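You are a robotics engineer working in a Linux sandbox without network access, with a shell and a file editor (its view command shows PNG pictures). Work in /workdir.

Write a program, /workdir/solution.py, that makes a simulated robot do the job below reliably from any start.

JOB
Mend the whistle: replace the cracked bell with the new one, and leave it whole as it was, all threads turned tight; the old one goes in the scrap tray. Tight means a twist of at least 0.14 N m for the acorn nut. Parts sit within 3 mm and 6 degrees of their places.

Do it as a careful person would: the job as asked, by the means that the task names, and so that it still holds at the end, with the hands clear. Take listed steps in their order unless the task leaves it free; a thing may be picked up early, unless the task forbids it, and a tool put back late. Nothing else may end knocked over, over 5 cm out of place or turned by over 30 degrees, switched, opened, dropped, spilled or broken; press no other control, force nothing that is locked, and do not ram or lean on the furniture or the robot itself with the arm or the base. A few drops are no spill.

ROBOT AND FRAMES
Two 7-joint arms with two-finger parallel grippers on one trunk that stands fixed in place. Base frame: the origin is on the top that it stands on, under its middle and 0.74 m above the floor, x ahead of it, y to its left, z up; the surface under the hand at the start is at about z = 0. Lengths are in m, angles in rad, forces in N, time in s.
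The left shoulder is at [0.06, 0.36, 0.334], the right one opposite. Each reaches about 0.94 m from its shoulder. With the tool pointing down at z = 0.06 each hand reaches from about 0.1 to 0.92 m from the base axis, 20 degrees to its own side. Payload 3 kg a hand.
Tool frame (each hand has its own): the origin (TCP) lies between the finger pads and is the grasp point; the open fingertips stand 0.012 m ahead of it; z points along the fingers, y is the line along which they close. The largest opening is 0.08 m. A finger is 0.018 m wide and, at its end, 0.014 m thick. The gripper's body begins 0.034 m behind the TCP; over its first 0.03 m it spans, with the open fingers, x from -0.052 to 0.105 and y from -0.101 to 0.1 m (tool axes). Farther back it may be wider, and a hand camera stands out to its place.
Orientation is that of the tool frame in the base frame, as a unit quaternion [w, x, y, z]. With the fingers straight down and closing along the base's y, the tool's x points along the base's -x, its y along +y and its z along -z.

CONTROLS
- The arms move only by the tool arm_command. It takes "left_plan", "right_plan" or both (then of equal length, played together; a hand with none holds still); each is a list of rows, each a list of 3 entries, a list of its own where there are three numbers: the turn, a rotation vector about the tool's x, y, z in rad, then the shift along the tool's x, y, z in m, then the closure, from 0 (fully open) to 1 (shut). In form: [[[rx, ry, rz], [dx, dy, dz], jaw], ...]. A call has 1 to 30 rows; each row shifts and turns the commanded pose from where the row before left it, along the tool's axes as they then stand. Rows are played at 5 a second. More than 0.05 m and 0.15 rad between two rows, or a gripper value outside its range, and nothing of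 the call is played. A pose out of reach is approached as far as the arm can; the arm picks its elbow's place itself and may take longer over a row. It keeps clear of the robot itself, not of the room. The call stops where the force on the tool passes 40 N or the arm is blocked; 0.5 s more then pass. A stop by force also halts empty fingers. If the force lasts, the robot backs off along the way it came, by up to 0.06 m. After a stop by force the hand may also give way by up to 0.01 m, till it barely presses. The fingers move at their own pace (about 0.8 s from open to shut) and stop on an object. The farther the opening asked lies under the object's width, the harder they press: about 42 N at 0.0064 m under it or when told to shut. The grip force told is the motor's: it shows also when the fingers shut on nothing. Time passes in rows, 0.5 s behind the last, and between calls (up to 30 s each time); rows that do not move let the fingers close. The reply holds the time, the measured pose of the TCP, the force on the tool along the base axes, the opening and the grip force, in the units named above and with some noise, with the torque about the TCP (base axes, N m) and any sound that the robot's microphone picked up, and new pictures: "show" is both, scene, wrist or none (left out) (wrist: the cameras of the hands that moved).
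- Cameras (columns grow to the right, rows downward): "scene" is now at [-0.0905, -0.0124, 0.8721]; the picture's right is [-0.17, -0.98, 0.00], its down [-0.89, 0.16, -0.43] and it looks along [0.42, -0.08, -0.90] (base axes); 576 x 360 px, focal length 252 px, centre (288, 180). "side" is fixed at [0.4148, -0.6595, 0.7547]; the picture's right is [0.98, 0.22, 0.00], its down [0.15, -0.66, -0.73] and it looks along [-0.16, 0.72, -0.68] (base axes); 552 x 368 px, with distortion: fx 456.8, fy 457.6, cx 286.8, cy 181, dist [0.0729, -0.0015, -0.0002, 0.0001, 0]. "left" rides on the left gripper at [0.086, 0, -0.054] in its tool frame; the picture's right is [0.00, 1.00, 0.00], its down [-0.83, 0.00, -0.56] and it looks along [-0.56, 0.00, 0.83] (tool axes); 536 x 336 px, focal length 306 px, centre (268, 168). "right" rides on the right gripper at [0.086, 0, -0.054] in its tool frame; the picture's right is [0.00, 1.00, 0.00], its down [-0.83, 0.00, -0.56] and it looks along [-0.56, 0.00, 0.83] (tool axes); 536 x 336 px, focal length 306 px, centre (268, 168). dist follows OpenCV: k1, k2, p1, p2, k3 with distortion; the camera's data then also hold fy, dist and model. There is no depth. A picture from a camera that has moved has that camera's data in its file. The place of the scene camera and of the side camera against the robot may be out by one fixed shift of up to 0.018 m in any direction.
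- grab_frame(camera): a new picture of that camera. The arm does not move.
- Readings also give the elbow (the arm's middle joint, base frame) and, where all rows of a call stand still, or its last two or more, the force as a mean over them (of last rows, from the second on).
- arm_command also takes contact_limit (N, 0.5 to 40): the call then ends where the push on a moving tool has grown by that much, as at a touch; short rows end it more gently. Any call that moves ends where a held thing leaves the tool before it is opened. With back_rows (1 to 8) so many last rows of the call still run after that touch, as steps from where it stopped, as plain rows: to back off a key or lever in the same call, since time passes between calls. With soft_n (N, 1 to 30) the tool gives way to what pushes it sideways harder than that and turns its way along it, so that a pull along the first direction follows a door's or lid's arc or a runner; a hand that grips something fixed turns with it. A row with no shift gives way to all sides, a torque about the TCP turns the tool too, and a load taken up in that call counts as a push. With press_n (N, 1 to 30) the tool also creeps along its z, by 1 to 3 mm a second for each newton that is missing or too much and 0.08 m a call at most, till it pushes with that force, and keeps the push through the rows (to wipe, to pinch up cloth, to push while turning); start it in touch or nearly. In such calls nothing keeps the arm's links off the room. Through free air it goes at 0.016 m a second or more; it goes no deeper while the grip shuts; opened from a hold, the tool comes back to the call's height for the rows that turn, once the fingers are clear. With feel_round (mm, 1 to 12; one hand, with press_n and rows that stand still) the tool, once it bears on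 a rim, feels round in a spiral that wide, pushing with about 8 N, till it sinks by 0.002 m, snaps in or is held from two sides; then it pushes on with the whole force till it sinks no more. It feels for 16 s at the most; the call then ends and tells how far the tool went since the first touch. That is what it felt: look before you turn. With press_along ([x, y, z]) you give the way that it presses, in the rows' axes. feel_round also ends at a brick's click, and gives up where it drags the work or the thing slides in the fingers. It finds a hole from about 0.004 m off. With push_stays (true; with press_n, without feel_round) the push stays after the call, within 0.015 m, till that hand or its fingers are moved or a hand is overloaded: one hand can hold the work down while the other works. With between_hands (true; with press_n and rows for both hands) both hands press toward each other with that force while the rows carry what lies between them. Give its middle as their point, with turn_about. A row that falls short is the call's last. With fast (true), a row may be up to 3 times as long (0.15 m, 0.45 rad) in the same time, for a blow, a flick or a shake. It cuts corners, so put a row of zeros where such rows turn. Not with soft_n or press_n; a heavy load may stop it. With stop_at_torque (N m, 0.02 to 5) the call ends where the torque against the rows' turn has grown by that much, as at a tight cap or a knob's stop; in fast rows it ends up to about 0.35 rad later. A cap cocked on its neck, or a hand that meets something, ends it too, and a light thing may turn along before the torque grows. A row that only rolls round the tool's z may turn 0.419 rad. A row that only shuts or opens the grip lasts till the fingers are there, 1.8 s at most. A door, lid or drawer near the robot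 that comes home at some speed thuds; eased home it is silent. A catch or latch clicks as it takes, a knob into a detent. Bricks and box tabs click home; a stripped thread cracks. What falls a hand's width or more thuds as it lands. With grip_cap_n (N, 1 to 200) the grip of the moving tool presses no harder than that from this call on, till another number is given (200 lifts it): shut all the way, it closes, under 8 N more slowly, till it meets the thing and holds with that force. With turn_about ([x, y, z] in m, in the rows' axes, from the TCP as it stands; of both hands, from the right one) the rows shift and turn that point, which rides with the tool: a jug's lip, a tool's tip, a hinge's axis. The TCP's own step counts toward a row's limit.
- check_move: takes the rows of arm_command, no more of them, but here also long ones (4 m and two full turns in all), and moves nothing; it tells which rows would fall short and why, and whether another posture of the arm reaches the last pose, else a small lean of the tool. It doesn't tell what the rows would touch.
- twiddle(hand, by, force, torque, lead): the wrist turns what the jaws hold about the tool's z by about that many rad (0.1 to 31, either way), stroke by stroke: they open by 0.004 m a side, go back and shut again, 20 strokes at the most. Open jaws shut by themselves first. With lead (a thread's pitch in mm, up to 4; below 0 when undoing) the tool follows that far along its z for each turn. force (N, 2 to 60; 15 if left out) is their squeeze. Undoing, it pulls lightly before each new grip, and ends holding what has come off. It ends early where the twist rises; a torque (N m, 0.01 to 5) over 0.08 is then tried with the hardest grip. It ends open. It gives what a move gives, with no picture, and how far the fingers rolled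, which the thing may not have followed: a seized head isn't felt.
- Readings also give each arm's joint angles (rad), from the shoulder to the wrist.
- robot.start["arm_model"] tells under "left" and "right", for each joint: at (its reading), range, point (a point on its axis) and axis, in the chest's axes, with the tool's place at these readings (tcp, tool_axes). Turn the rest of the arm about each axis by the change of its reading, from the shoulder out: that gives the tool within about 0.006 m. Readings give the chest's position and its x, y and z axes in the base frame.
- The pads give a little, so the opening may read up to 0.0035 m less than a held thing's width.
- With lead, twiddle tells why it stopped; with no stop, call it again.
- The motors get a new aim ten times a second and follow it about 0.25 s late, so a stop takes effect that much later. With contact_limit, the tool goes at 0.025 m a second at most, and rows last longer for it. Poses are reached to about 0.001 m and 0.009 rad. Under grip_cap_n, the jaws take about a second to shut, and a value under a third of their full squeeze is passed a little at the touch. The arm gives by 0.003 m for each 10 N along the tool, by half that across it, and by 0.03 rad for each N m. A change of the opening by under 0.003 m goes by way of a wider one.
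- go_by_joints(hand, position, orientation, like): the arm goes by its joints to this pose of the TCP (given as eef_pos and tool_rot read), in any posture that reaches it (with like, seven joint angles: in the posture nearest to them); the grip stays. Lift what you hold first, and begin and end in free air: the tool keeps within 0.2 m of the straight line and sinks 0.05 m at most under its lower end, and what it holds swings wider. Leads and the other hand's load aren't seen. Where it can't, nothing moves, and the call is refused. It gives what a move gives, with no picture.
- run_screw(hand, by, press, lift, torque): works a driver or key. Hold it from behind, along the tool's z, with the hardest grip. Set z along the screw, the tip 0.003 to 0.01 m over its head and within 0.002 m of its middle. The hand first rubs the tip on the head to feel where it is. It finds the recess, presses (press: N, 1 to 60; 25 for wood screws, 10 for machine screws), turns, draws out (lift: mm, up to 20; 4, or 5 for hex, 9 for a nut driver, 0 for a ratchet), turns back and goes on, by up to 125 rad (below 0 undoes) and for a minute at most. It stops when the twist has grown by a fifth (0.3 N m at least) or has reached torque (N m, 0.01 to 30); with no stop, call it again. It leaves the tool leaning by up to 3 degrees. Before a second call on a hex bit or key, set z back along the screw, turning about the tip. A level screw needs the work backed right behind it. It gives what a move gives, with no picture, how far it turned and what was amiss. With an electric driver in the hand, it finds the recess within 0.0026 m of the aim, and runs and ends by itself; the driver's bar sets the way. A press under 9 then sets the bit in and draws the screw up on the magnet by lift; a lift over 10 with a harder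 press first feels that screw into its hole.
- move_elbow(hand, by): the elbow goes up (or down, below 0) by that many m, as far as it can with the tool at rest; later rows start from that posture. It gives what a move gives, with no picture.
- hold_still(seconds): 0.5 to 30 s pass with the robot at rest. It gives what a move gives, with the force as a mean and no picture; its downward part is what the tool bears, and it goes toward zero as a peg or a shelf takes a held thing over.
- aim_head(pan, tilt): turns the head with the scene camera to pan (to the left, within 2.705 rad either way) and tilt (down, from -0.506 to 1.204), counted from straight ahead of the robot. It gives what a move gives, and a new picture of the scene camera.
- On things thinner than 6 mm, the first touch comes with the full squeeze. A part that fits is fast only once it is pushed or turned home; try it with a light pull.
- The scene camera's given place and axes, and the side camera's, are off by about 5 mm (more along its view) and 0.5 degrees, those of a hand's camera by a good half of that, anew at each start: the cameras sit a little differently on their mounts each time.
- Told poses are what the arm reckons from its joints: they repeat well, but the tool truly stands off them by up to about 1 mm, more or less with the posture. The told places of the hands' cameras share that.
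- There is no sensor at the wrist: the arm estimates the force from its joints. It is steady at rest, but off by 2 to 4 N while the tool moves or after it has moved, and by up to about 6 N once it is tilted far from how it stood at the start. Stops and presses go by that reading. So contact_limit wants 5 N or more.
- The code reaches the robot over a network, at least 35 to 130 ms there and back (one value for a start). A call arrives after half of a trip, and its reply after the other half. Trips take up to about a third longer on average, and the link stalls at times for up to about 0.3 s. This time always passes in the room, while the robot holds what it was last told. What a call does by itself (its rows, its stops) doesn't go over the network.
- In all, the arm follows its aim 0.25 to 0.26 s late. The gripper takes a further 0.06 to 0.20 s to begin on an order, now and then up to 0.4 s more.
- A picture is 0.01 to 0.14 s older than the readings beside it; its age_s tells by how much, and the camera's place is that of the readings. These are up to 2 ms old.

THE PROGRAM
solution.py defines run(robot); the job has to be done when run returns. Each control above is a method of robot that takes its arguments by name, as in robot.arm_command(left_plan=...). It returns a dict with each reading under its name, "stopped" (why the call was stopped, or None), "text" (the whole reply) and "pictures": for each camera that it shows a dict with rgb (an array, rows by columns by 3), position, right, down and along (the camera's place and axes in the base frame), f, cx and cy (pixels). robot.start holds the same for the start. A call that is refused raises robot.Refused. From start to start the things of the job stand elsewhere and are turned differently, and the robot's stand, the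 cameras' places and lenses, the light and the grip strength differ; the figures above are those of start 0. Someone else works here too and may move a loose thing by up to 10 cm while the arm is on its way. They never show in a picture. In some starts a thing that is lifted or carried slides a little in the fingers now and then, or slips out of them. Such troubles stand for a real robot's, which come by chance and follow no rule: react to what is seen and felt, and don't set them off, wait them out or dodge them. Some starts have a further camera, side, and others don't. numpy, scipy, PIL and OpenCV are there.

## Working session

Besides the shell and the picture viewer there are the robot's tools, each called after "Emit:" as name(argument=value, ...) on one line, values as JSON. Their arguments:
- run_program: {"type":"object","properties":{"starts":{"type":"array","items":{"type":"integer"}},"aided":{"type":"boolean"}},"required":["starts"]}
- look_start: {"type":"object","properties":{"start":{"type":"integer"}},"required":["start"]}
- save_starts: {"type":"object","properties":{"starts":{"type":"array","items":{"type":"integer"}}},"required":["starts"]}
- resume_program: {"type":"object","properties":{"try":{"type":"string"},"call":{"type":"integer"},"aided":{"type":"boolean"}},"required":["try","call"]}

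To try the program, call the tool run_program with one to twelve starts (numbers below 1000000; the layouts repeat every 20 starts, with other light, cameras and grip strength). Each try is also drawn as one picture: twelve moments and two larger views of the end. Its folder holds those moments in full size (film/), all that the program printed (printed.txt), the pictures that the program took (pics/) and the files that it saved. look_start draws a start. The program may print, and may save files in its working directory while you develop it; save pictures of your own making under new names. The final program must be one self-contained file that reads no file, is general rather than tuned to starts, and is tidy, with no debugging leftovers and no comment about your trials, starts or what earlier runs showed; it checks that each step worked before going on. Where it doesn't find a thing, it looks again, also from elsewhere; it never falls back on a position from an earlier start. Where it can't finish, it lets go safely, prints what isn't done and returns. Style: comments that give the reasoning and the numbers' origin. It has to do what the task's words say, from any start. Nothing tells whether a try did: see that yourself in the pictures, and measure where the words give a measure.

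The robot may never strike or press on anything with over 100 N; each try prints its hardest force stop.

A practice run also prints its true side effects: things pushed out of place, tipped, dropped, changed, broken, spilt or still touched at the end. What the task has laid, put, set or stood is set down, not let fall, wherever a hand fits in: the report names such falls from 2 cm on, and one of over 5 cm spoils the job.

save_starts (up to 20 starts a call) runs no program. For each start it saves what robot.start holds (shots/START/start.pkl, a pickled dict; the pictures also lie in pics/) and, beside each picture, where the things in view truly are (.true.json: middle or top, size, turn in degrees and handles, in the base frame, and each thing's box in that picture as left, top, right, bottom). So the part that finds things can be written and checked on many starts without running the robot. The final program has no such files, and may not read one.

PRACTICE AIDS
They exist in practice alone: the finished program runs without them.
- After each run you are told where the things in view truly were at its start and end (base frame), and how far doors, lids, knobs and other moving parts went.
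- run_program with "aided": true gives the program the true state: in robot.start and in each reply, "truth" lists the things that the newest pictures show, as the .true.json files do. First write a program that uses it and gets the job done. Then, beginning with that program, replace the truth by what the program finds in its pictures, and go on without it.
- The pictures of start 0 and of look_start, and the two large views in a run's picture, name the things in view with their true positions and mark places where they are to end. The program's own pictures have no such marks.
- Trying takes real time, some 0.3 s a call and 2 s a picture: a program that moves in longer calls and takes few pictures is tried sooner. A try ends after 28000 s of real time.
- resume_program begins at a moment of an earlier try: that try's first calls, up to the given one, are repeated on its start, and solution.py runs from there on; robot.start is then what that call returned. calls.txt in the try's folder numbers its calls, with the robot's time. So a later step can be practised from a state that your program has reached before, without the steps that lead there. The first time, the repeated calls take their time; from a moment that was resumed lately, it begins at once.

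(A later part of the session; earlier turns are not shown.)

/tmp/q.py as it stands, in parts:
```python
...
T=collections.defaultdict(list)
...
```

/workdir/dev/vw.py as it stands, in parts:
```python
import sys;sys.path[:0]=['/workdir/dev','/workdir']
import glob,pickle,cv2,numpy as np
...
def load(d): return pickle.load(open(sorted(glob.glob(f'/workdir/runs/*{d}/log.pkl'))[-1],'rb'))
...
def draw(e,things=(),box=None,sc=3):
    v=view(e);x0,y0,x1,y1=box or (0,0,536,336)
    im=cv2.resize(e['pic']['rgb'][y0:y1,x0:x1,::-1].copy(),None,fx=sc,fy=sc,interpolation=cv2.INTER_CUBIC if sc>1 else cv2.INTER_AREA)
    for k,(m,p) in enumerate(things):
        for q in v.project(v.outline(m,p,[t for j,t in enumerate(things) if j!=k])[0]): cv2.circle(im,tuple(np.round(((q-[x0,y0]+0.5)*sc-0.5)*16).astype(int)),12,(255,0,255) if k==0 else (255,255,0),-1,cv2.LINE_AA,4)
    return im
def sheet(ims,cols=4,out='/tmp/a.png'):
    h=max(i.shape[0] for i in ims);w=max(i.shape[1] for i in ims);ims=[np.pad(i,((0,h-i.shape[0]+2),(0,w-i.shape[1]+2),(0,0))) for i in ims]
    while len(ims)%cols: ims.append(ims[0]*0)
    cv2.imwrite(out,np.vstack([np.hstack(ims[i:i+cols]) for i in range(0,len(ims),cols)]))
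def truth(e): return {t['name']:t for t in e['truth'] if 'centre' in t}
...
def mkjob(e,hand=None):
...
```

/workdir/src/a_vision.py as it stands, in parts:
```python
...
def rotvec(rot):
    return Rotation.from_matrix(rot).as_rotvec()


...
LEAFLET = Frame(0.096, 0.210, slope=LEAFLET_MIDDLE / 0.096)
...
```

```bash
cd /workdir && sed -n 1,450p src/c_job.py
```

```text
# ----------------------------------------------------------------------- job

SEEN = 0.5        # fit quality from which a thing counts as seen: a true fit gives 0.6 to 0.9
OVER_STEM = 0.21  # TCP height for a look at the stem: clear of a part perched on its tip
PITCH = 0.00125   # the stem's end is an M8 thread
STROKE = 3.0      # what the wrist turns in one go
LEAD = PITCH * STROKE / (2 * np.pi)
RUN_DOWN = 12     # N of grip: slips on the seated nut before the whistle turns
PULL_TIGHT = 30   # N of grip: over twice the 0.14 N m asked for


class Part:
    """A part of the stack. Its pose is that of its foot, None while it is lost."""

    def __init__(self, name, shape, seat, waist, grip, rests, ceiling=0.0):
        self.name, self.shape, self.model = name, shape, [(shape, 0.0)]
        self.seat = seat        # its foot's height on the whistle
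        self.waist = waist      # where the pads bear on it
        self.grip = grip        # where the TCP is then
        self.rests = rests      # the leans at which it comes to rest on the level
        self.ceiling = ceiling  # where the stem's tip meets it from below
        self.pose = self.last_seen = None
        self.astray = False     # fallen or hemmed in since it was last set down

    def lose(self, place):
        self.pose, self.last_seen, self.astray = None, place, True

    @property
    def perch(self):
        """Its foot's height on the whistle when it rests on the stem's tip."""
        return BODY.height - self.ceiling

    @property
    def upright(self):
        return tilt(self.pose.rot) < 0.1

    def middle(self, pose=None):
        pos, rot = pose or self.pose
        return pos + rot[:, 2] * self.shape.height / 2

    def width(self, way):
        """Its size in a direction."""
        return sum(self.shape.reach(side * way @ self.pose.rot) for side in (-1, 1))

    def resting(self, spot, rot):
        """Its pose with its middle over a spot and its lowest point on that spot's level."""
        foot = spot - rot[:, 2] * self.shape.height / 2
        return Pose(np.r_[foot[:2], spot[2] + self.shape.reach(-rot[2])], rot)


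class Job:
    def __init__(self, robot):
        self.robot = robot
        self.hands = [Hand(robot, 'right'), Hand(robot, 'left')]
        self.hand = None
        # Nut and collar are held with the fingertips 1 mm over their foot; a bell is
        # held near its top, where the palm is still clear of the stem.
        level = np.pi / 2
        self.nut = Part('acorn nut', NUT, 0.1433, 0.005, 0.0132, (0, 1.8))
        self.collar = Part('lock collar', COLLAR, 0.1344, 0.005, 0.0128, (0, level))
        self.old = Part('cracked bell', BELL, 0.080, 0.043, 0.043, (0, level, np.pi), ceiling=0.050)
        self.new = Part('new bell', BELL, 0.080, 0.043, 0.043, (0, level, np.pi), ceiling=0.050)
        self.parts = [self.nut, self.collar, self.old, self.new]
        self.stack = [self.old, self.collar, self.nut]  # what is seated on the stem, from below
        self.mended = [self.new, self.collar, self.nut]
        self.tight = False
        self.whistle = self.home = self.lever = self.board = self.tray = self.leaflet = None
        self.failures = []  # (hand, tool pose) of attempts that went wrong
        self.attempt = None

    # ---- what is known

    def whistle_model(self, without=None):
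        parts = [part for part in self.stack if part is not without]
        return [(BODY, 0.0)] + [(part.shape, part.seat) for part in parts]

    def loose(self, without=None):
        """The parts off their seats, the held one too, as (model, pose)."""
        return [(part.model, self.hand.load_pose if part is self.hand.load else part.pose)
                for part in self.parts if part is not without and part.pose and part not in self.stack]

    def scenery(self, without=None):
        """What may hide a loose part, as (model, pose)."""
        leaflet = [([(LEAFLET, 0.0)], self.leaflet)] if self.leaflet else []
        return [(self.whistle_model(), self.whistle), *leaflet, *self.loose(without)]

    def ground(self):
        """Points on all that a part can come to rest on or against."""
        frames = [(BOARD, self.board), (TRAY, self.tray), (LEAFLET, self.leaflet)]
        return ([placed(frame.surface, pose) for frame, pose in frames if pose]
                + [placed(shape.surface + UP * foot, self.whistle) for shape, foot in self.whistle_model()])

    def stands(self, part):
        """The poses of the loose bells on whose top the part could stand."""
        return [bell.pose for bell in (self.old, self.new)
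                if part.shape is not BELL and bell.pose and bell.upright and not self.on_stem(bell)]

    def floor(self, part):
        return Terrain(np.vstack(self.ground() + [placed(CROWN, pose) for pose in self.stands(part)]))

    def obstacles(self, without):
        """All that a hand must keep off while it handles a part."""
        arm = np.vstack([self.lever * [share, share, 1] for share in (0.6, 1)])
        lever = (arm[:, None] + level_shifts(0.010, 0.002)).reshape(-1, 3) + UP * 0.012
        parts = [placed(model[0][0].surface, pose) for model, pose in self.loose(without)]
        return Terrain(np.vstack([*self.ground(), placed(lever, self.whistle), *parts]))

    def over_stem(self, height):
        return np.r_[self.whistle.pos[:2], height]

    def on_stem(self, part):
        middle = part.middle()
        return part in self.stack or middle[2] > BODY.height / 2 and apart(middle, self.whistle.pos) < 0.012

    def in_tray(self, part):
        return TRAY.beyond(self.tray, part.middle()) < -0.8 * part.shape.radius

    def rise(self, part):
        """How far a part on the stem stands over its seat."""
        return part.pose.pos[2] - self.whistle.pos[2] - part.seat

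    def is_seated(self, part):
        """On its seat, or for the nut at least a turn onto its thread."""
        most = part.perch - part.seat - 1.5 * PITCH if part is self.nut else 0.0015
        return apart(part.pose.pos, self.whistle.pos) < 0.001 and self.rise(part) < most

    # ---- seeing the whistle and its surroundings

    def lookouts(self):
        """Pictures from high up that each take in the board and the table round it."""
        middle = np.array([0.28, 0.03, 0]) if self.board is None else self.board.pos
        for dx, dy in ((0, 0), (0, 0.18), (0, -0.18), (0.08, 0), (-0.08, 0), (0.08, 0.33), (0.08, -0.33)):
            # Leant by 0.45 the camera looks nearly straight down.
            pose = Pose(np.array([middle[0] + 0.04 + dx, middle[1] + dy, 0.42]), facing(0, 0.45))
            if self.hand.reaches([pose]):
                self.hand.travel(*pose)
                yield self.hand.look()

    def find_whistle(self):
        """Search everywhere within reach."""
        tiles = [Pose(pos, EYE) for pos in grid(np.arange(0.10, 0.62, 0.06), span(0.42, 0.06), [BOARD_TOP])]
        for view in self.lookouts():
            pose, quality = locate(view, self.whistle_model(self.nut), tiles, level_shifts(0.03, 0.0025), STANDING)
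            if quality > SEEN - 0.05:
                self.whistle = pose
                return
        raise Trouble('the whistle was not found')

    def see_whistle(self, view, without=None):
        """Measure the whistle anew, near where it was."""
        others = self.loose()
        if without in self.stack and without.pose:
            others.append((without.model, without.pose))
        # The told pose of the camera is off by a few mrad, which shows as a lean of the whistle.
        # What counts is where its top is, so the lean is fitted too whenever the top is in sight.
        pose, quality = locate(view, self.whistle_model(without), [self.whistle], level_shifts(0.012, 0.001),
                               STANDING if self.hand.load else LEANING, others)
        if quality < SEEN - 0.1:
            self.whistle = None
            raise Trouble('the whistle is not where it was')
        self.whistle = Pose(np.r_[(pose.pos + pose.rot[:, 2] * BODY.height)[:2], BOARD_TOP], EYE)

    def calibrate(self):
        """Measure the camera's mount: only with the right one do views from all round agree."""
        hand, views = self.hand, []
        for height, yaw in ((0.30, 0), (OVER_STEM, 0.7), (OVER_STEM, -1.7), (OVER_STEM, -0.5)):
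            hand.travel(self.over_stem(height), facing(yaw * hand.side))
            views.append(hand.look())
            if len(views) == 1:
                self.see_whistle(views[0])
        model = self.whistle_model(None if self.home is None else self.nut)  # once turned, its height is open
        pose, quality = fit(views, model, self.whistle, STANDING, self.loose(), MOUNT,
                            reaches=(14, 12, 10, 8, 6, 4, 3, 2, 2, 2))
        if quality < SEEN:
            raise Trouble(f'the views of the {hand.name} camera do not agree')
        self.whistle, hand.mount = pose, views[0].mount
        # The lever's knob is red in most views; the tray lies behind that place in one at most.
        knob = np.median([view.colours(placed(LEVER, pose))[1] for view in views], axis=0) > 20
        self.lever = LEVER[knob] if knob.any() else LEVER

    def see_frame(self, view, frame, middle, half, yaws, others=()):
        """A rectangle within half[0], half[1] of a point along the board's axes: its pose, or None."""
        axes = self.board.rot if self.board else EYE
        poses = [Pose(middle, axes @ turn(UP * yaw)) for yaw in yaws]
        shifts = grid(span(half[0], 0.003), span(half[1], 0.003), [0.0]) @ axes.T
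        pose, quality = locate(view, [(frame, 0.0)], poses, shifts, STANDING_TURNED, others)
        return pose if quality > SEEN - 0.05 else None

    def see_table(self, view):
        """Look for the board under the whistle, the tray on it, and the leaflet behind it."""
        self.board = self.board or self.see_frame(view, BOARD, self.whistle.pos, (0.11, 0.11), span(0.4, 0.02))
        if self.board:
            foot = self.board.pos * [1, 1, 0]
            self.tray = self.see_frame(view, TRAY, foot + UP * TRAY_RIM, (0.15, 0.27), span(1.5, 0.1), self.loose())
            behind = foot + self.board.rot @ [0.27, 0, LEAFLET_MIDDLE]
            self.leaflet = self.leaflet or self.see_frame(view, LEAFLET, behind, (0.08, 0.18), span(0.2, 0.02))
        return self.tray is not None

    def survey(self):
        if self.whistle is None:
            if self.hand is None:
                self.use(np.array([0.30, 0.03, 0]))
            self.find_whistle()
            self.board = None
        if not (self.hand.load and self.hand.mount is not None):
            self.use(self.whistle.pos)
        if not any(self.see_table(view) for view in self.lookouts()):
            raise Trouble('the board or the scrap tray was not found')
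        self.home = self.whistle.pos
        for part in self.stack:
            part.pose = Pose(self.whistle.pos + UP * part.seat, EYE)

    # ---- seeing the parts

    def see_on_stem(self, view, part):
        """The part's pose if it is on the stem: threaded over it, or hanging on its tip."""
        others = [([(BODY, 0.0)], self.whistle)]
        seat = Pose(self.whistle.pos + UP * part.seat, EYE)
        heights = np.outer(np.arange(-0.001, part.perch - part.seat + 0.001, 0.0003), UP)
        threaded, quality = locate(view, part.model, [seat], heights, RISING, others)
        if quality < SEEN + 0.15:
            half = part.shape.height / 2
            middle = self.whistle.pos + UP * (part.perch + half - 0.002)
            poses = [Pose(middle - rot[:, 2] * half, rot) for rot in attitudes(np.arange(0, 0.65, 0.1), 0.12)]
            shifts = grid(span(0.009, 0.001), span(0.009, 0.001), span(0.004, 0.002))
            hanging, better = locate(view, part.model, poses, shifts, FREE, others)
            if better > max(quality, SEEN) + 0.1:
                return hanging
        return threaded if quality > SEEN else None

    def check_stem(self, part):
        """Look whether a part is on the stem, and note it."""
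        self.hand.open()
        self.hand.travel(self.over_stem(OVER_STEM), DOWN)
        view = self.hand.look()
        self.stack = [other for other in self.stack if other is not part]
        self.see_whistle(view)
        part.pose = self.see_on_stem(view, part)
        if part.pose is None:
            part.lose(self.whistle.pos)
        elif self.is_seated(part):
            self.stack.append(part)
        return part.pose is not None

    def see_loose(self, views, part, poses, half=0.012):
        """The best fit of a part near any of these poses: (pose, quality)."""
        view, others, floor, middle = views[-1], self.scenery(part), self.floor(part), part.middle(poses[0])
        shifts = level_shifts(half, 1.5 * np.linalg.norm(view.eye - middle) / view.focal[0])  # 1.5 px
        shifts = floor.under(middle + shifts) - floor.under(middle)
        scans = sorted((best_scan(view, part.model, [pose], shifts, others) for pose in poses), key=first, reverse=True)

        def on_end(pose):
            return abs(pose.rot[2, 2]) > 0.995

        def refined(pose):
            return fit(views, part.model, pose, STANDING if on_end(pose) else FREE, others, reaches=(6, 4, 3, 2, 2))

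        # A free fit gains a little by its freedom alone.
        pose, quality = max((refined(pose) for k, (_, pose) in enumerate(scans) if k < 8 or on_end(pose)),
                            key=lambda found: found[1] + 0.05 * on_end(found[0]))
        if part.shape is BELL and len(poses) > 1 and sum(view.crown_evidence(pose, others) for view in views) < 0:
            pose, quality = refined(Pose(pose.pos + pose.rot[:, 2] * BELL.height, pose.rot @ DOWN))
        # The bells have one outline, and the nut's knurl has the collar's.
        mistaken = any(np.linalg.norm(part.middle(pose) - other.middle()) < 0.015
                       for other in self.parts if other is not part and other.pose)
        return pose, 0.0 if mistaken else quality

    def sightings(self, view, part):
        """The few places in a picture that look most like the part, lying in any way."""
        floor, others, rots = self.floor(part), self.scenery(part), attitudes(part.rests, 0.4)
        spots, scores = [], []
        for tile in self.board.pos + grid(np.arange(-0.32, 0.17, 0.08), span(0.56, 0.08), [0.0]):
            near = floor.under(tile + level_shifts(0.04, 0.002))
            near = near[view.shows(near + UP * 0.005, others) & (near[:, 2] < 0.07)]  # up to a bell's top
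            if self.leaflet:  # nothing stays on its slope, and its print shows the parts
                near = near[LEAFLET.beyond(self.leaflet, near) > -0.005]
            if len(near):
                spot = near[len(near) // 2]
                spots.append(near)
                scores.append(np.max([view.scan(part.model, part.resting(spot, rot), near - spot) for rot in rots], 0))
        spots, scores, found = np.vstack(spots), np.hstack(scores), []
        for _ in range(10):
            score, spot = scores.max(), spots[scores.argmax()]
            scores[apart(spots, spot) < 0.015] = -1
            pose, quality = self.see_loose([view], part, [part.resting(spot, rot) for rot in rots], 0.004)
            if quality > SEEN - 0.1:
                found.append((score + quality, part.middle(pose)))
        return [middle for _, middle in sorted(found, key=first, reverse=True)[:3]]

    def inspect(self, part, place):
        """Look closely from two sides whether the part is there, and how it lies."""
        self.use(place)
        hand, views = self.hand, []
        hand.open()
        inward = unit((self.board.pos - place) * [1, 1, 0] + 1e-9)
        for wanted in hand.middle + np.array([-0.9, 0.9]):
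            tools = [(5 * height + abs(yaw) + 20 * aside,
                      Pose(np.r_[(place + aside * inward)[:2], height], facing(wanted + yaw)))
                     for height in (0.13, 0.17, TRAVEL) for yaw in span(2.4, 0.4) for aside in (0, 0.03, 0.06)]
            tool = self.plan(part, [Option(cost, tool, 0.066) for cost, tool in tools
                                    if all(between(tool.rot, view.tool.rot) > 0.7 for view in views)]).tool
            with suppress(Trouble):  # a view from a little short of there does as well
                hand.travel(*tool)
            views.append(hand.look())
        spot = self.floor(part).under(place)
        leans = [*part.rests, *np.arange(0.35, min(part.rests[-1] + 0.4, 3), 0.35)]  # it may lean on an edge
        pose, quality = self.see_loose(views, part, [part.resting(spot, rot) for rot in attitudes(leans, 0.25)], 0.008)
        if quality > SEEN:
            part.pose = pose
        return part.pose is not None

    def find(self, part):
        """Look for a lost part: on the stem, then from high up."""
        self.use(self.whistle.pos)
        if part.last_seen is not None and apart(part.last_seen, self.whistle.pos) < 0.06 and self.check_stem(part):
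            return
        tried = []
        for view in self.lookouts():
            for place in self.sightings(view, part):
                if all(apart(place, other) > 0.015 for other in tried):
                    tried.append(place)
                    with suppress(NoWay):
                        if self.inspect(part, place):
                            return
        part.last_seen = self.whistle.pos
        raise Trouble(f'the {part.name} was not found')

    def see_load(self, view):
        """Measure whether the held part has slid or swung between the pads.

        From one picture a shift along the line of sight is hard to tell, so the
        part is taken to slide along the fingers and swing about the pads only.
        """
        hand, part = self.hand, self.hand.load
        model, (pos, rot) = [(part.shape, -part.waist)], hand.load_pose
        waist = Pose(pos + rot[:, 2] * part.waist, rot)
        pose, quality = fit([view], model, waist, (0, 0.001, 0, 0, 0, 0), reaches=(2, 2))
        swung = [Pose(waist.pos, turn(hand.pose.rot[:, 1] * angle) @ rot) for angle in span(0.6, 0.06)]
        slides = np.outer(span(0.014, 0.0004), hand.pose.rot[:, 2])
        moved, better = locate(view, model, swung, slides, (0, 0.001, 0.003, 0.02, 0.1, 0))
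        if better > quality + 0.1:
            pose, quality = moved, better
        if quality > SEEN - 0.1:
            hand.load_pose = Pose(pose.pos - pose.rot[:, 2] * part.waist, pose.rot)

    def see_resting_load(self, view, height):
        """Measure the held part while its foot is at a known height, which settles its depth."""
        hand, part = self.hand, self.hand.load
        pos, rot = hand.load_pose
        shifts = grid(span(0.004, 0.0004), span(0.0012, 0.0004), [0.0]) @ rot.T
        pose, quality = locate(view, part.model, [Pose(np.r_[pos[:2], height], rot)], shifts, STANDING)
        if quality > SEEN:
            hand.load_pose = pose

    # ---- planning

    def failed_near(self, place, *hands):
        return sum(hand in hands and apart(pose.pos, place) < 0.05 for hand, pose in self.failures)

    def use(self, *places):
        """Work with the hand that suits these places; an arm cannot fold up near its own base."""
        def cost(hand):
            reaches = apart(hand.shoulder, np.array(places))
            awkward = np.sum(np.maximum(0, 0.31 - reaches) + np.maximum(0, reaches - 0.72))
            failed = max(self.failed_near(place, hand) for place in places)
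            return 30 * min(awkward, 0.05) + failed + 0.2 * hand.side + 0.4 * (hand is not self.hand)

        hand = min(self.hands, key=cost)
        if hand is not self.hand:
            idle, = set(self.hands) - {hand}
            idle.park()
            was_parked, self.hand = self.hand is not None, hand
            if was_parked:
                hand.unpark()
        if hand.mount is None and self.whistle:
            self.calibrate()

    def cramped(self, places):
        """The cost of working near an arm's base: that arm is in the way, or folded up."""
        return 20 * sum(np.maximum(0, 0.31 - apart(hand.shoulder, places)) for hand in self.hands)

    def rank(self, part, options):
        """The options at which the hand is clear of everything, the roomiest and cheapest first.

        What is clear on a height map can be reached straight from above.
        """
        hand, terrain = self.hand, self.obstacles(part)

        def fit_in(tool, width):
            """By how much the hand must be raised there, and what that place costs."""
            points = placed(hand_points(round(width, 3)), tool)
            lift = max(0, np.max(terrain.height(points) + 0.001 - points[:, 2]))
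            # Up to 3.5 mm higher the pads still bear, and a part that is set down does not fall.
            if lift > 0.0035 or points[:, 0].max() > self.board.pos[0] + WALL:
                return lift, np.inf
            tight = sum(price * np.any(points[:, 2] + lift < terrain.height(points, margin))
                        for margin, price in ((0.002, 1.5), (0.008, 0.6), (0.02, 0.3)))
            failed = sum(other is hand and apart(pos, tool.pos) < 0.03 and between(rot, tool.rot) < 0.5
                         for other, (pos, rot) in self.failures)
            folded = max(0, 0.29 - apart(hand.shoulder, tool.pos - WRIST * tool.rot[:, 2]))
            return lift, 100 * lift + tight + self.cramped(tool.pos) + 40 * folded + failed

        ranked = []
        for option in options:
            lift, cost = fit_in(option.tool, option.width)
            if cost < np.inf:
                cost += sum(fit_in(tool, 2 * part.shape.radius)[1] for tool in option.later) / 2
            if cost < np.inf:
                raised = Pose(option.tool.pos + UP * lift, option.tool.rot)
                ranked.append(option._replace(cost=option.cost + cost, tool=raised))
        return sorted(ranked, key=first)

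    def plan(self, part, options):
        """The best option that the arm reaches."""
        hand, refused = self.hand, []

        def reaches(tool):
            if len(refused) > 100 or any(apart(tool.pos, p) < 0.03 and between(tool.rot, r) < 0.15 for p, r in refused):
                return False
            if hand.reaches(hand.way(tool)):
                return True
            refused.append(tool)
            return False

        for option in self.rank(part, options):
            if all(map(reaches, [*option.later, option.tool])):
                self.attempt = (hand, option.tool)
                return option
        self.attempt = (hand, options[0].tool)
        raise NoWay(f'the {hand.name} hand has no way to handle the {part.name} there')

    def grasps(self, part):
        """Ways to close on a loose part. The more the tool is in line with it, the better."""
        hand, (pos, rot), height = self.hand, part.pose, part.shape.height
        axis, along = rot[:, 2], min(part.grip, height - 0.004)
        point = pos + axis * (along if axis[2] > -0.7 else height - along)
        if abs(axis[2]) > 0.7:
            ways = [(0, hand.middle / 2 + swing, point) for swing in span(3.0, 0.2)]
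        else:  # lying: across it; for want of room end to end, or aslant so that the pads swing it round
            heading, ways = np.arctan2(axis[1], axis[0]), []
            for swing in np.linspace(0, 2 * np.pi, 40, endpoint=False):
                slant = np.arcsin(abs(np.sin(swing)))
                if slant < 0.7:
                    ways.append((5 * slant, heading + swing, point))
                elif part is not self.collar:
                    ways.append((3 + 3 * (np.pi / 2 - slant), heading + swing, part.middle()))
        lowest, options = self.floor(part).height(part.middle()) + 0.013, []
        for cost, yaw, point in ways:
```

```bash
cd /workdir && sed -n 451,910p src/c_job.py
```

```text
            for lean, aside in grid(span(1.0, 0.1), [0, -0.005, 0.005]):  # the pads are 18 mm wide
                tool = Pose(np.r_[point[:2], max(point[2], lowest)] + facing(yaw)[:, 0] * aside, facing(yaw, lean))
                back = -tool.rot[:, 2]
                if part.shape.reach(back @ rot) + back @ (pos - tool.pos) < 0.031:  # clear of the palm
                    askew = np.arccos(np.clip(back @ axis, -1, 1))
                    price = hand.effort(yaw, pos) + 0.1 * abs(lean) + 2 * askew + 0.8 * (askew > 0.05)
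                    options.append(Option(cost + price + 300 * abs(aside), tool, part.width(tool.rot[:, 1])))
        return options

    def placing(self, spot, yaw, lean=0.0):
        """The tool pose that rests the held part on a spot, upright or leaning by so much."""
        hold = self.hand.hold
        rot = righting(facing(yaw) @ hold.rot[:, 2], lean) @ facing(yaw)
        return Pose(self.hand.load.resting(spot, rot @ hold.rot).pos - rot @ hold.pos, rot)

    def placings(self, cost, spot, yaw):
        """Ways to leave the held part on a spot, each with the lean that it then has."""
        hand, part = self.hand, self.hand.load
        # Up to 0.5 a part rights itself, since its foot's rim is then still beyond its centre of mass.
        leans = [0, 0.15, 0.3] + [0.4, 0.5, np.pi / 2, part.rests[-1]] * bool(spot[2] < TRAY_RIM)
        for lean in [0] if hand.holds_straight else leans:
            option = Option(cost + 3 * lean, self.placing(spot, yaw, lean), hand.opening, (spot, yaw, lean))
            if lean < 1:
                yield option
            else:  # laid down, best where the hand can then lean well over its top to take it again
                x, y, _ = option.tool.rot @ hand.hold.rot[:, 2]
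                over = spot + UP * max(0.016, part.shape.radius)
                yield option._replace(later=[Pose(over, facing(np.arctan2(y, x), 0.75))])
                yield option._replace(later=[Pose(over, facing(np.arctan2(-y, -x), -0.55))])
                yield option._replace(cost=option.cost + 4)

    def places(self, part):
        """Where a part can be put away, as (cost, spot): the cracked bell in the tray, others on the board."""
        terrain, room = self.obstacles(part), max(part.shape.radius, part.shape.height / 2) + 0.006
        if part is self.old and self.hand.holds_straight:
            spots = placed(level_shifts(0.030, 0.010) + UP * (TRAY_FLOOR - TRAY_RIM), self.tray)
            costs = 100 * apart(spots, self.tray.pos)
        else:
            spots = placed(grid(span(0.075, 0.015), span(0.21, 0.015), [0.0]), self.board)
            near_edge = np.maximum(0, BOARD.beyond(self.board, spots) + room + 0.025)
            crowded = sum(terrain.height(spots, room + more) > BOARD_TOP + 0.002 for more in (0.015, 0.03, 0.045))
            costs = 2 * apart(spots, self.whistle.pos) + 10 * near_edge + 0.4 * crowded + self.cramped(spots)
        free = terrain.height(spots, room) < spots[:, 2] + 0.002
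        # Only high up is there room for the hand to lean far enough to stand a lying part up.
        stands = [] if self.hand.holds_straight else self.stands(part)
        return (sorted(zip(costs[free], spots[free]), key=first)[:60]
                + [(0.5, pose.pos + UP * BELL.height) for pose in stands])

    # ---- handling

    def close_on(self, part, force=HOLD):
        """Shut the fingers and check by their opening that the part is between them."""
        hand = self.hand
        hand.shut(force)
        if not 2 * part.shape.radius - 0.006 < hand.opening < part.width(hand.pose.rot[:, 1]) + 0.003:
            part.lose(part.middle())
            raise Trouble(f'the fingers did not close on the {part.name}')

    def take(self, part, force=HOLD):
        """Grip the part between the open fingers, and note how it sits in them."""
        hand = self.hand
        self.close_on(part, force)
        # The pads centre the part and square it to their faces.
        pos, rot = hand.pose
        axis = part.pose.rot[:, 2] @ rot
        axis = unit(axis * ([1, 0, 1] if abs(axis[1]) < 0.7 else [0, 1, 0]))
        middle = (part.middle() - pos) @ rot * [1, 0, 1]
        hand.load, hand.hold = part, Pose(middle - axis * part.shape.height / 2, DOWN @ righting(DOWN @ axis).T)
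        if part.upright:
            self.see_resting_load(hand.look(), part.pose.pos[2])

    def comes_free(self):
        """Pull on the held part a mm at a time, and give up well before the whistle (12 N) lifts."""
        hand = self.hand
        start, height = hand.aim.pos, hand.pose.pos[2]
        for k in range(1, 7):
            hand.move(start + UP * 0.001 * k)
            if hand.reading[hand.name + '_force'][2] < -6:
                break
        else:
            if hand.pose.pos[2] > height + 0.004:
                return True
        hand.move(start)
        return False

    def reach_round(self, part):
        """Bring the open fingers down round a part that is on the stem, in line with it."""
        hand = self.hand
        if not self.check_stem(part):
            raise Trouble(f'the {part.name} is not on the stem')
        pos, rot = part.pose
        tool = Pose(pos + rot[:, 2] * part.grip, righting(rot[:, 2]).T @ DOWN)
        self.attempt = (hand, tool)
        hand.open(2 * part.shape.radius + 0.02)
        hand.go(tool.pos + rot[:, 2] * (OVER_STEM - tool.pos[2]), tool.rot)
        hand.go(tool.pos, contact_limit=TOUCH + 2)
        hand.settle(tool.pos)

    def pick_from_stem(self, part):
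        hand = self.hand
        self.reach_round(part)
        self.tight = False
        if part is self.nut and part.upright:
            self.unscrew()
        else:
            self.take(part)
            if not self.comes_free():
                raise Trouble(f'the {part.name} sticks on the stem')
        self.stack = [other for other in self.stack if other is not part]
        pos, rot = hand.load_pose
        clear = self.whistle.pos[2] + BODY.height + 0.01 - (pos[2] - part.shape.reach(-rot[2]))
        hand.go(hand.aim.pos + UP * max(clear, 0), step=0.005, contact_limit=TOUCH + 3)

    def pick_loose(self, part):
        """Close in on a part, and measure it anew at each stop in case it has been moved."""
        hand, views, planned = self.hand, [], part.middle()
        _, tool, width, *_ = self.plan(part, self.grasps(part))

        def measured_grip():
            views.append(hand.look())
            pose, quality = self.see_loose(views[-1:] if part.upright else views, part, [part.pose])
            part.pose, part.last_seen = pose if quality > SEEN - 0.05 else None, planned
            if part.pose is None or apart(part.middle(), planned) > 0.005:
                raise Trouble(f'the {part.name} is not where it was')
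            return tool.pos + (part.middle() - planned) * [1, 1, 0]

        hand.open(width + GAP)
        hand.travel(np.r_[tool.pos[:2], planned[2] + part.width(UP) / 2 + 0.035], tool.rot)
        grip = measured_grip()
        hand.go(np.r_[grip[:2], hand.aim.pos[2]])
        hand.go(grip + UP * 0.001, step=0.01, contact_limit=TOUCH + 1)
        hand.settle(measured_grip())
        self.take(part)
        hand.go(hand.aim.pos + UP * 0.03, step=0.01)

    def pick(self, part, goal):
        """Take a part from wherever it is, with a hand that also reaches the goal if one does."""
        self.use(part.middle(), part.middle(), goal)
        if self.on_stem(part):
            self.pick_from_stem(part)
        else:
            self.pick_loose(part)

    def has_followed(self, part):
        """Whether a part that was just let go has gone along with one of the fingers."""
        view, sideways = self.hand.look(), self.hand.pose.rot[:, 1]
        pose, quality = locate(view, part.model, [part.pose], np.outer(span(0.0045, 0.0003), sideways), FREE)
        followed = quality > SEEN and abs((pose.pos - part.pose.pos) @ sideways) > 0.0017
        if followed:
            part.pose = pose
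        return followed

    def let_go(self):
        """Open by stages and draw the fingers slowly up past the part.

        A part can cling to a pad. A push of 7 mm down, about 20 N, wipes it off.
        """
        hand, part = self.hand, self.hand.load
        part.pose, held, here = hand.load_pose, hand.opening, hand.aim.pos
        for gap in (0.006, 0.012, 0.018):
            hand.open(held + gap)
            if not self.has_followed(part):
                break
            hand.move(here - UP * 0.007)
            hand.move(here)
        hand.open(held + max(GAP, gap + 0.004))
        hand.go(here + UP * 0.025, step=0.005)

    def lower(self, depth):
        """Go down until something is met; true if that was within 5 mm of the depth expected."""
        hand, goal = self.hand, self.hand.aim.pos - UP * depth
        for _ in range(3):  # the force reading can stop a move in free air
            hand.move(goal - UP * 0.005, step=0.002, contact_limit=TOUCH)
            if hand.pose.pos[2] < goal[2] + 0.005:
                return True
        return False

    def set_down(self):
        """Put the held part away, as upright as the hand can lean; let go only once it is down."""
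        hand, part, straight = self.hand, self.hand.load, self.hand.holds_straight
        options = [option for cost, spot in self.places(part) for yaw in hand.middle / 2 + span(2.8, 0.4)
                   for option in self.placings(cost + hand.effort(yaw, spot), spot, yaw)]
        if not options:
            raise Trouble(f'there is no room for the {part.name}')
        option = self.plan(part, options)
        tool, (spot, yaw, lean) = option.tool, option.purpose
        if lean > 1:
            self.failures.append(self.attempt)  # so that the next grip, or the next place, is another
        hand.travel(np.r_[tool.pos[:2], TRAVEL], tool.rot)
        if straight and part is self.old:
            self.tray = self.see_frame(hand.look(), TRAY, self.tray.pos, (0.006, 0.006),
                                       [rotvec(self.board.rot.T @ self.tray.rot)[2]], self.loose())
            if self.tray is None:
                raise Trouble('the scrap tray is not where it was')
        hand.go(tool.pos + UP * 0.03, contact_limit=TOUCH + 3)
        if straight:
            self.see_load(hand.look())
            if not hand.holds_straight:
                raise Trouble(f'the {part.name} has swung in the fingers')
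        tool = self.placing(spot, yaw, lean)
        hand.go(tool.pos + UP * 0.012, tool.rot)
        if not self.lower(0.012):
            raise Trouble(f'the {part.name} did not come down on its place')
        self.let_go()
        hand.go(np.r_[hand.aim.pos[:2], spot[2] + part.shape.height + 0.05])
        part.lose(spot)
        if straight:
            pose, quality = self.see_loose([hand.look()], part, [part.resting(spot, EYE)], 0.02)
            part.pose = pose if quality > SEEN else None
        if part.pose is None and not self.inspect(part, spot):
            raise Trouble(f'the {part.name} is not where it was put')
        part.astray = False

    # ---- the stem and the nut

    def thread_on(self, part):
        """Lower the held part over the stem. The hole is a fraction of a mm wider than the stem."""
        hand, is_nut = self.hand, part is self.nut
        yaw = hand.middle + STROKE / 2 if is_nut else 0.0
        height = BOARD_TOP + BODY.height + 0.012
        self.attempt = (hand, self.placing(self.over_stem(height), yaw))
        hand.travel(*self.attempt[1])
        for nudge in np.array([[0, 0], [0, 0], [1, 0], [-1, 0], [0, 1], [0, -1], [2, 0], [-2, 0]]) * 0.0008:
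            view = hand.look()
            self.see_load(view)
            self.see_whistle(view)
            tool = self.placing(self.over_stem(height) + facing(yaw)[:, :2] @ nudge, yaw)
            hand.settle(*tool)
            seat = BOARD_TOP + part.seat
            for _ in range(3):
                hand.move(tool.pos - UP * (height - seat + 0.003), step=0.003, contact_limit=TOUCH)
                foot = hand.load_pose.pos[2] - BOARD_TOP
                if abs(foot - part.perch) < 0.003 or foot < part.seat + 0.002:
                    break
            if self.catch_thread() if is_nut else foot < part.perch - 0.005:
                return
            if not is_nut:
                self.see_resting_load(hand.look(), BOARD_TOP + part.perch)
            height = BOARD_TOP + part.perch + 0.005
            hand.go(hand.aim.pos + UP * 0.005)
            hand.go(*self.placing(self.over_stem(height), yaw))
        raise Trouble(f'the {part.name} does not go onto the stem')

    def catch_thread(self):
        """Turn the nut, pressed lightly on the stem's tip; true once a pull shows that it holds."""
        hand = self.hand
        hand.move(hand.aim.pos - UP * 0.001)
        hand.screw(self.whistle.pos, STROKE, LEAD)
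        return not self.comes_free()

    def see_nut(self):
        """Measure the whistle and the nut's height, with the open fingers round the nut."""
        view = self.hand.look()
        self.see_whistle(view, self.nut)
        start = Pose(self.over_stem(self.nut.pose.pos[2]), turn(UP * self.hand.yaw))
        pose, quality = locate(view, self.nut.model, [start], np.outer(span(0.0015, 0.0003), UP), RISING)
        if quality < SEEN - 0.1:
            self.nut.lose(start.pos)
            raise Trouble('the acorn nut is not on its thread')
        self.nut.pose = Pose(pose.pos, EYE)
        return self.rise(self.nut)

    def wind_back(self, offset):
        """Open round the nut, swing to so far from the wrist's middle, and return the nut's rise."""
        hand, yaw = self.hand, self.hand.middle + offset
        hand.open(2 * NUT.radius + 0.012)
        hand.screw(hand.aim.pos, hand.yaw - yaw, step=0.4)
        hand.go(self.over_stem(self.nut.pose.pos[2] + self.nut.grip), facing(yaw))
        rise = self.see_nut()
        # Each stroke shoves the loose whistle a little, so the grip leans toward where it stood.
        back = (self.home - self.whistle.pos) * [1, 1, 0]
        back *= min(1, 0.0006 / max(np.linalg.norm(back), 1e-9))
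        hand.settle(self.nut.pose.pos + UP * self.nut.grip + back, facing(yaw))
        return rise

    def unscrew(self):
        """Undo the nut stroke by stroke, following its thread; ends with it in the fingers."""
        hand, nut = self.hand, self.nut
        for _ in range(26):  # twice the strokes that the thread is long
            rise = self.wind_back(-STROKE / 2)
            self.take(nut, HARDEST)
            if rise < nut.perch - nut.seat - PITCH:
                hand.screw(hand.aim.pos, -0.2, step=0.05)  # slowly while it breaks loose
                hand.screw(hand.aim.pos, 0.2 - STROKE, -LEAD)
            else:
                # Turned on past its thread's end it takes the whistle along, so try a pull often.
                for _ in range(6):
                    if self.comes_free():
                        return
                    hand.screw(hand.aim.pos, -STROKE / 6, -LEAD / 6)
            nut.pose = Pose(nut.pose.pos + UP * LEAD, EYE)
        raise Trouble('the acorn nut does not come off')

    def tighten(self):
        """Run the nut down and pull it tight, with the fingers as a slipping clutch.

        The arm's torque reading strays by 0.1 N m, too much to stop on. But the pads
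        slip on the knurl at about 0.012 N m for each N of grip, so the grip sets the twist.
        """
        hand, nut = self.hand, self.nut
        seated, rises = 0, []
        # The picture tells the height to about a stroke's worth, hence three strokes more.
        while seated < 3:
            rise = self.wind_back(STROKE / 2)
            rises.append(rise)
            seated = seated + 1 if rise < LEAD else 0
            stalled = not seated and len(rises) > 3 and rises[-4] - rise < LEAD
            if len(rises) > 30:
                raise Trouble('the acorn nut does not go down to its seat')
            self.close_on(nut, HOLD if stalled else RUN_DOWN)
            sink = np.clip(rise, 0, LEAD)
            hand.screw(hand.aim.pos, STROKE, sink)
            nut.pose = Pose(nut.pose.pos - UP * sink, EYE)
        for _ in range(3):
            self.wind_back(0.3)
            self.close_on(nut, PULL_TIGHT)
            squeeze = hand.reading[hand.name + '_finger_force']
            if squeeze > HOLD:  # with grip to spare, press the whistle down so that it does not turn along
                hand.move(hand.aim.pos - UP * 0.0015)
            hand.screw(hand.aim.pos, 0.5, step=0.05)
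        if squeeze * 0.012 < 0.14 or self.wind_back(0.0) > LEAD:
            raise Trouble('the acorn nut is not tight on its seat')
        self.tight = True
        hand.go(self.over_stem(OVER_STEM), step=0.01)

    # ---- the steps

    def put_away(self, part):
        self.pick(part, self.tray.pos if part is self.old else self.whistle.pos)
        self.set_down()

    def put_on(self, part):
        try:
            self.pick(part, self.whistle.pos)
        except NoWay:
            part.astray = True
            raise
        if not self.hand.holds_straight:
            self.set_down()  # where it can be taken again in line with its axis
            return
        self.thread_on(part)
        if part is self.nut:
            part.pose = self.hand.load_pose
            self.stack.append(part)
            self.tighten()
        else:
            self.let_go()
            if not self.check_stem(part) or part not in self.stack:
                raise Trouble(f'the {part.name} does not sit on its seat')

    def is_stray(self, part):
        """Whether a loose part needs putting away."""
        if part is self.old:  # if it has fallen into the tray, it is stood there properly if there is room
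            return not self.in_tray(part) or part.astray and self.rank(part, self.grasps(part))
        beside = apart(part.middle(), self.whistle.pos) < 0.075
        raised = part.pose.pos[2] > BOARD_TOP + 0.01
        return not part.upright or raised or self.in_tray(part) or part.astray and beside

    def look_over(self):
        """A last look at the stack and into the tray: true if all is as it should be."""
        self.use(self.whistle.pos)
        if not self.check_stem(self.nut) or self.rise(self.nut) > 0.001:
            self.tight = False
            raise Trouble('the acorn nut is not on its seat')
        view = next(filter(self.see_table, self.lookouts()), None)
        if view is None or self.see_loose([view], self.old, [self.old.pose])[1] < SEEN - 0.1:
            self.old.pose = None
            return False
        return self.in_tray(self.old)

    def work(self):
        """Do the next thing that the state of the job calls for; true when it is done."""
        lost = [part for part in self.parts if part.pose is None]
        if self.whistle is None or self.tray is None:
            self.survey()
        elif self.hand.load:
            self.set_down()
        elif lost:
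            self.find(lost[0])
        else:
            on_stem = sorted(filter(self.on_stem, self.parts), key=lambda part: part.middle()[2])
            strays = [part for part in self.parts if part not in on_stem and self.is_stray(part)]
            # A part that lies too near the whistle for the hand waits till the stem is bare.
            free = [part for part in strays if self.rank(part, self.grasps(part))]
            if free or strays and not on_stem:
                self.put_away(min(free or strays, key=lambda part: self.failed_near(part.middle(), *self.hands)))
            elif strays or not on_stem == self.stack == self.mended[:len(on_stem)]:
                self.put_away(on_stem[-1])
            elif self.stack != self.mended:
                self.put_on(self.mended[len(on_stem)])
            elif not self.tight:
                self.use(self.whistle.pos)
                self.reach_round(self.nut)
                self.tighten()
            else:
                return self.look_over()
        return False

    def withdraw(self):
        """Get the hand over everything. It keeps its load, unless that is fast on the stem."""
        hand = self.hand
        hand.aim = hand.pose
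        if hand.load and not self.comes_free():
            hand.load.lose(hand.pose.pos)
            hand.load = None
        if hand.load is None:
            hand.open(min(0.08, max(hand.opening + GAP, 0.04)))
            self.robot.hold_still(seconds=3)  # what fell comes to rest
        hand.move(np.r_[hand.aim.pos[:2], max(hand.aim.pos[2], TRAVEL)], step=0.01)
        hand.aim = hand.pose

    def recover(self, again):
        if self.attempt:
            self.failures.append(self.attempt)
        self.withdraw()
        if again:  # begin afresh from an easy posture
            self.hand.go_to_gate()

    def finish(self):
        """Leave the hand empty and clear of the work."""
        hand = self.hand
        with suppress(Trouble, self.robot.Refused):
            if hand.load:
                self.withdraw()
            if hand.load:
                self.set_down()
        with suppress(Trouble, self.robot.Refused):
            if hand.load:  # no place was found for it: stand it on whatever is below
                self.lower(hand.aim.pos[2] - 0.015)
                self.let_go()
        with suppress(Trouble, self.robot.Refused):
            self.withdraw()
            hand.go_to_gate()

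    def undone(self):
        scrapped = self.tray and self.old.pose and self.in_tray(self.old)
        return (['the cracked bell is not in the scrap tray'] * (not scrapped)
                + [f'the {part.name} is not fitted' for k, part in enumerate(self.mended)
                   if self.stack[:k + 1] != self.mended[:k + 1]]
                + ['the acorn nut is not tightened'] * (not self.tight))


def run(robot):
    job, troubles, done = Job(robot), 0, False
    for _ in range(45):  # the job has 9 steps; the rest is for what goes wrong
        try:
            if troubles:
                job.recover(again=troubles > 1)
            job.attempt = None
            done, troubles = job.work(), 0
        except (Trouble, robot.Refused) as trouble:
            print(f'Trouble: {trouble}.')
            troubles += 1
        if done or troubles > 8:
            break
    job.finish()
    print('The whistle is mended.' if done else f'Not done: {"; ".join(job.undone()) or "the last check"}.')
```

```bash
cd /workdir && cat > /tmp/l1.py <<'E'
import sys;sys.path.insert(0,'/workdir/dev')
from vw import *
ims=[]
for d in ['043_start104','043_start105','043_start107','044_start111','043_start100','043_start101']:
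    L=load(d);e=next(e for e in L if 'state' in e);j=mkjob(e)
    ls=[x for x in L if x['tag']=='lookouts'];T={}
    for x in L[:10]:T.update(truth(x))
    t=T['leaflet'];print(d,t,j.board.pos,rotvec(j.board.rot))
    im=draw(ls[1],[([(LEAFLET,0.0)],j.leaflet)],sc=1);cv2.putText(im,d,(3,12),0,.45,(0,255,255),1);ims.append(im)
sheet(ims,3)
E
python3 /tmp/l1.py
```

```text
043_start104 {'name': 'leaflet', 'centre': [0.58, 0.047, 0.133], 'size': [0.42, 0.193, 0.265], 'yaw': -94.0, 'tilt': 0, 'foot_top_z': [0.0, 0.265]} [0.35 0.02 0.01] [0. 0. 0.]
043_start105 {'name': 'leaflet', 'centre': [0.585, 0.053, 0.133], 'size': [0.42, 0.193, 0.265], 'yaw': -95.0, 'tilt': 0, 'foot_top_z': [0.0, 0.265]} [0.35 0.02 0.01] [0. 0. 0.]
043_start107 {'name': 'leaflet', 'centre': [0.465, -0.009, 0.133], 'size': [0.42, 0.193, 0.265], 'yaw': -90.0, 'tilt': 0, 'foot_top_z': [0.0, 0.265]} [0.25 0.07 0.01] [0. 0. 0.]
044_start111 {'name': 'leaflet', 'centre': [0.593, 0.022, 0.133], 'size': [0.42, 0.193, 0.265], 'yaw': -93.0, 'tilt': 0, 'foot_top_z': [0.0, 0.265]} [0.35 0.12 0.01] [0. 0. 0.]
043_start100 {'name': 'leaflet', 'centre': [0.584, -0.082, 0.133], 'size': [0.42, 0.193, 0.265], 'yaw': -88.0, 'tilt': 0, 'foot_top_z': [0.0, 0.265]} [0.35 0.02 0.01] [ 0.  0. -0.]
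043_start101 {'name': 'leaflet', 'centre': [0.587, 0.097, 0.133], 'size': [0.42, 0.193, 0.265], 'yaw': -94.0, 'tilt': 0, 'foot_top_z': [0.0, 0.265]} [0.35 0.12 0.01] [0. 0. 0.]
```

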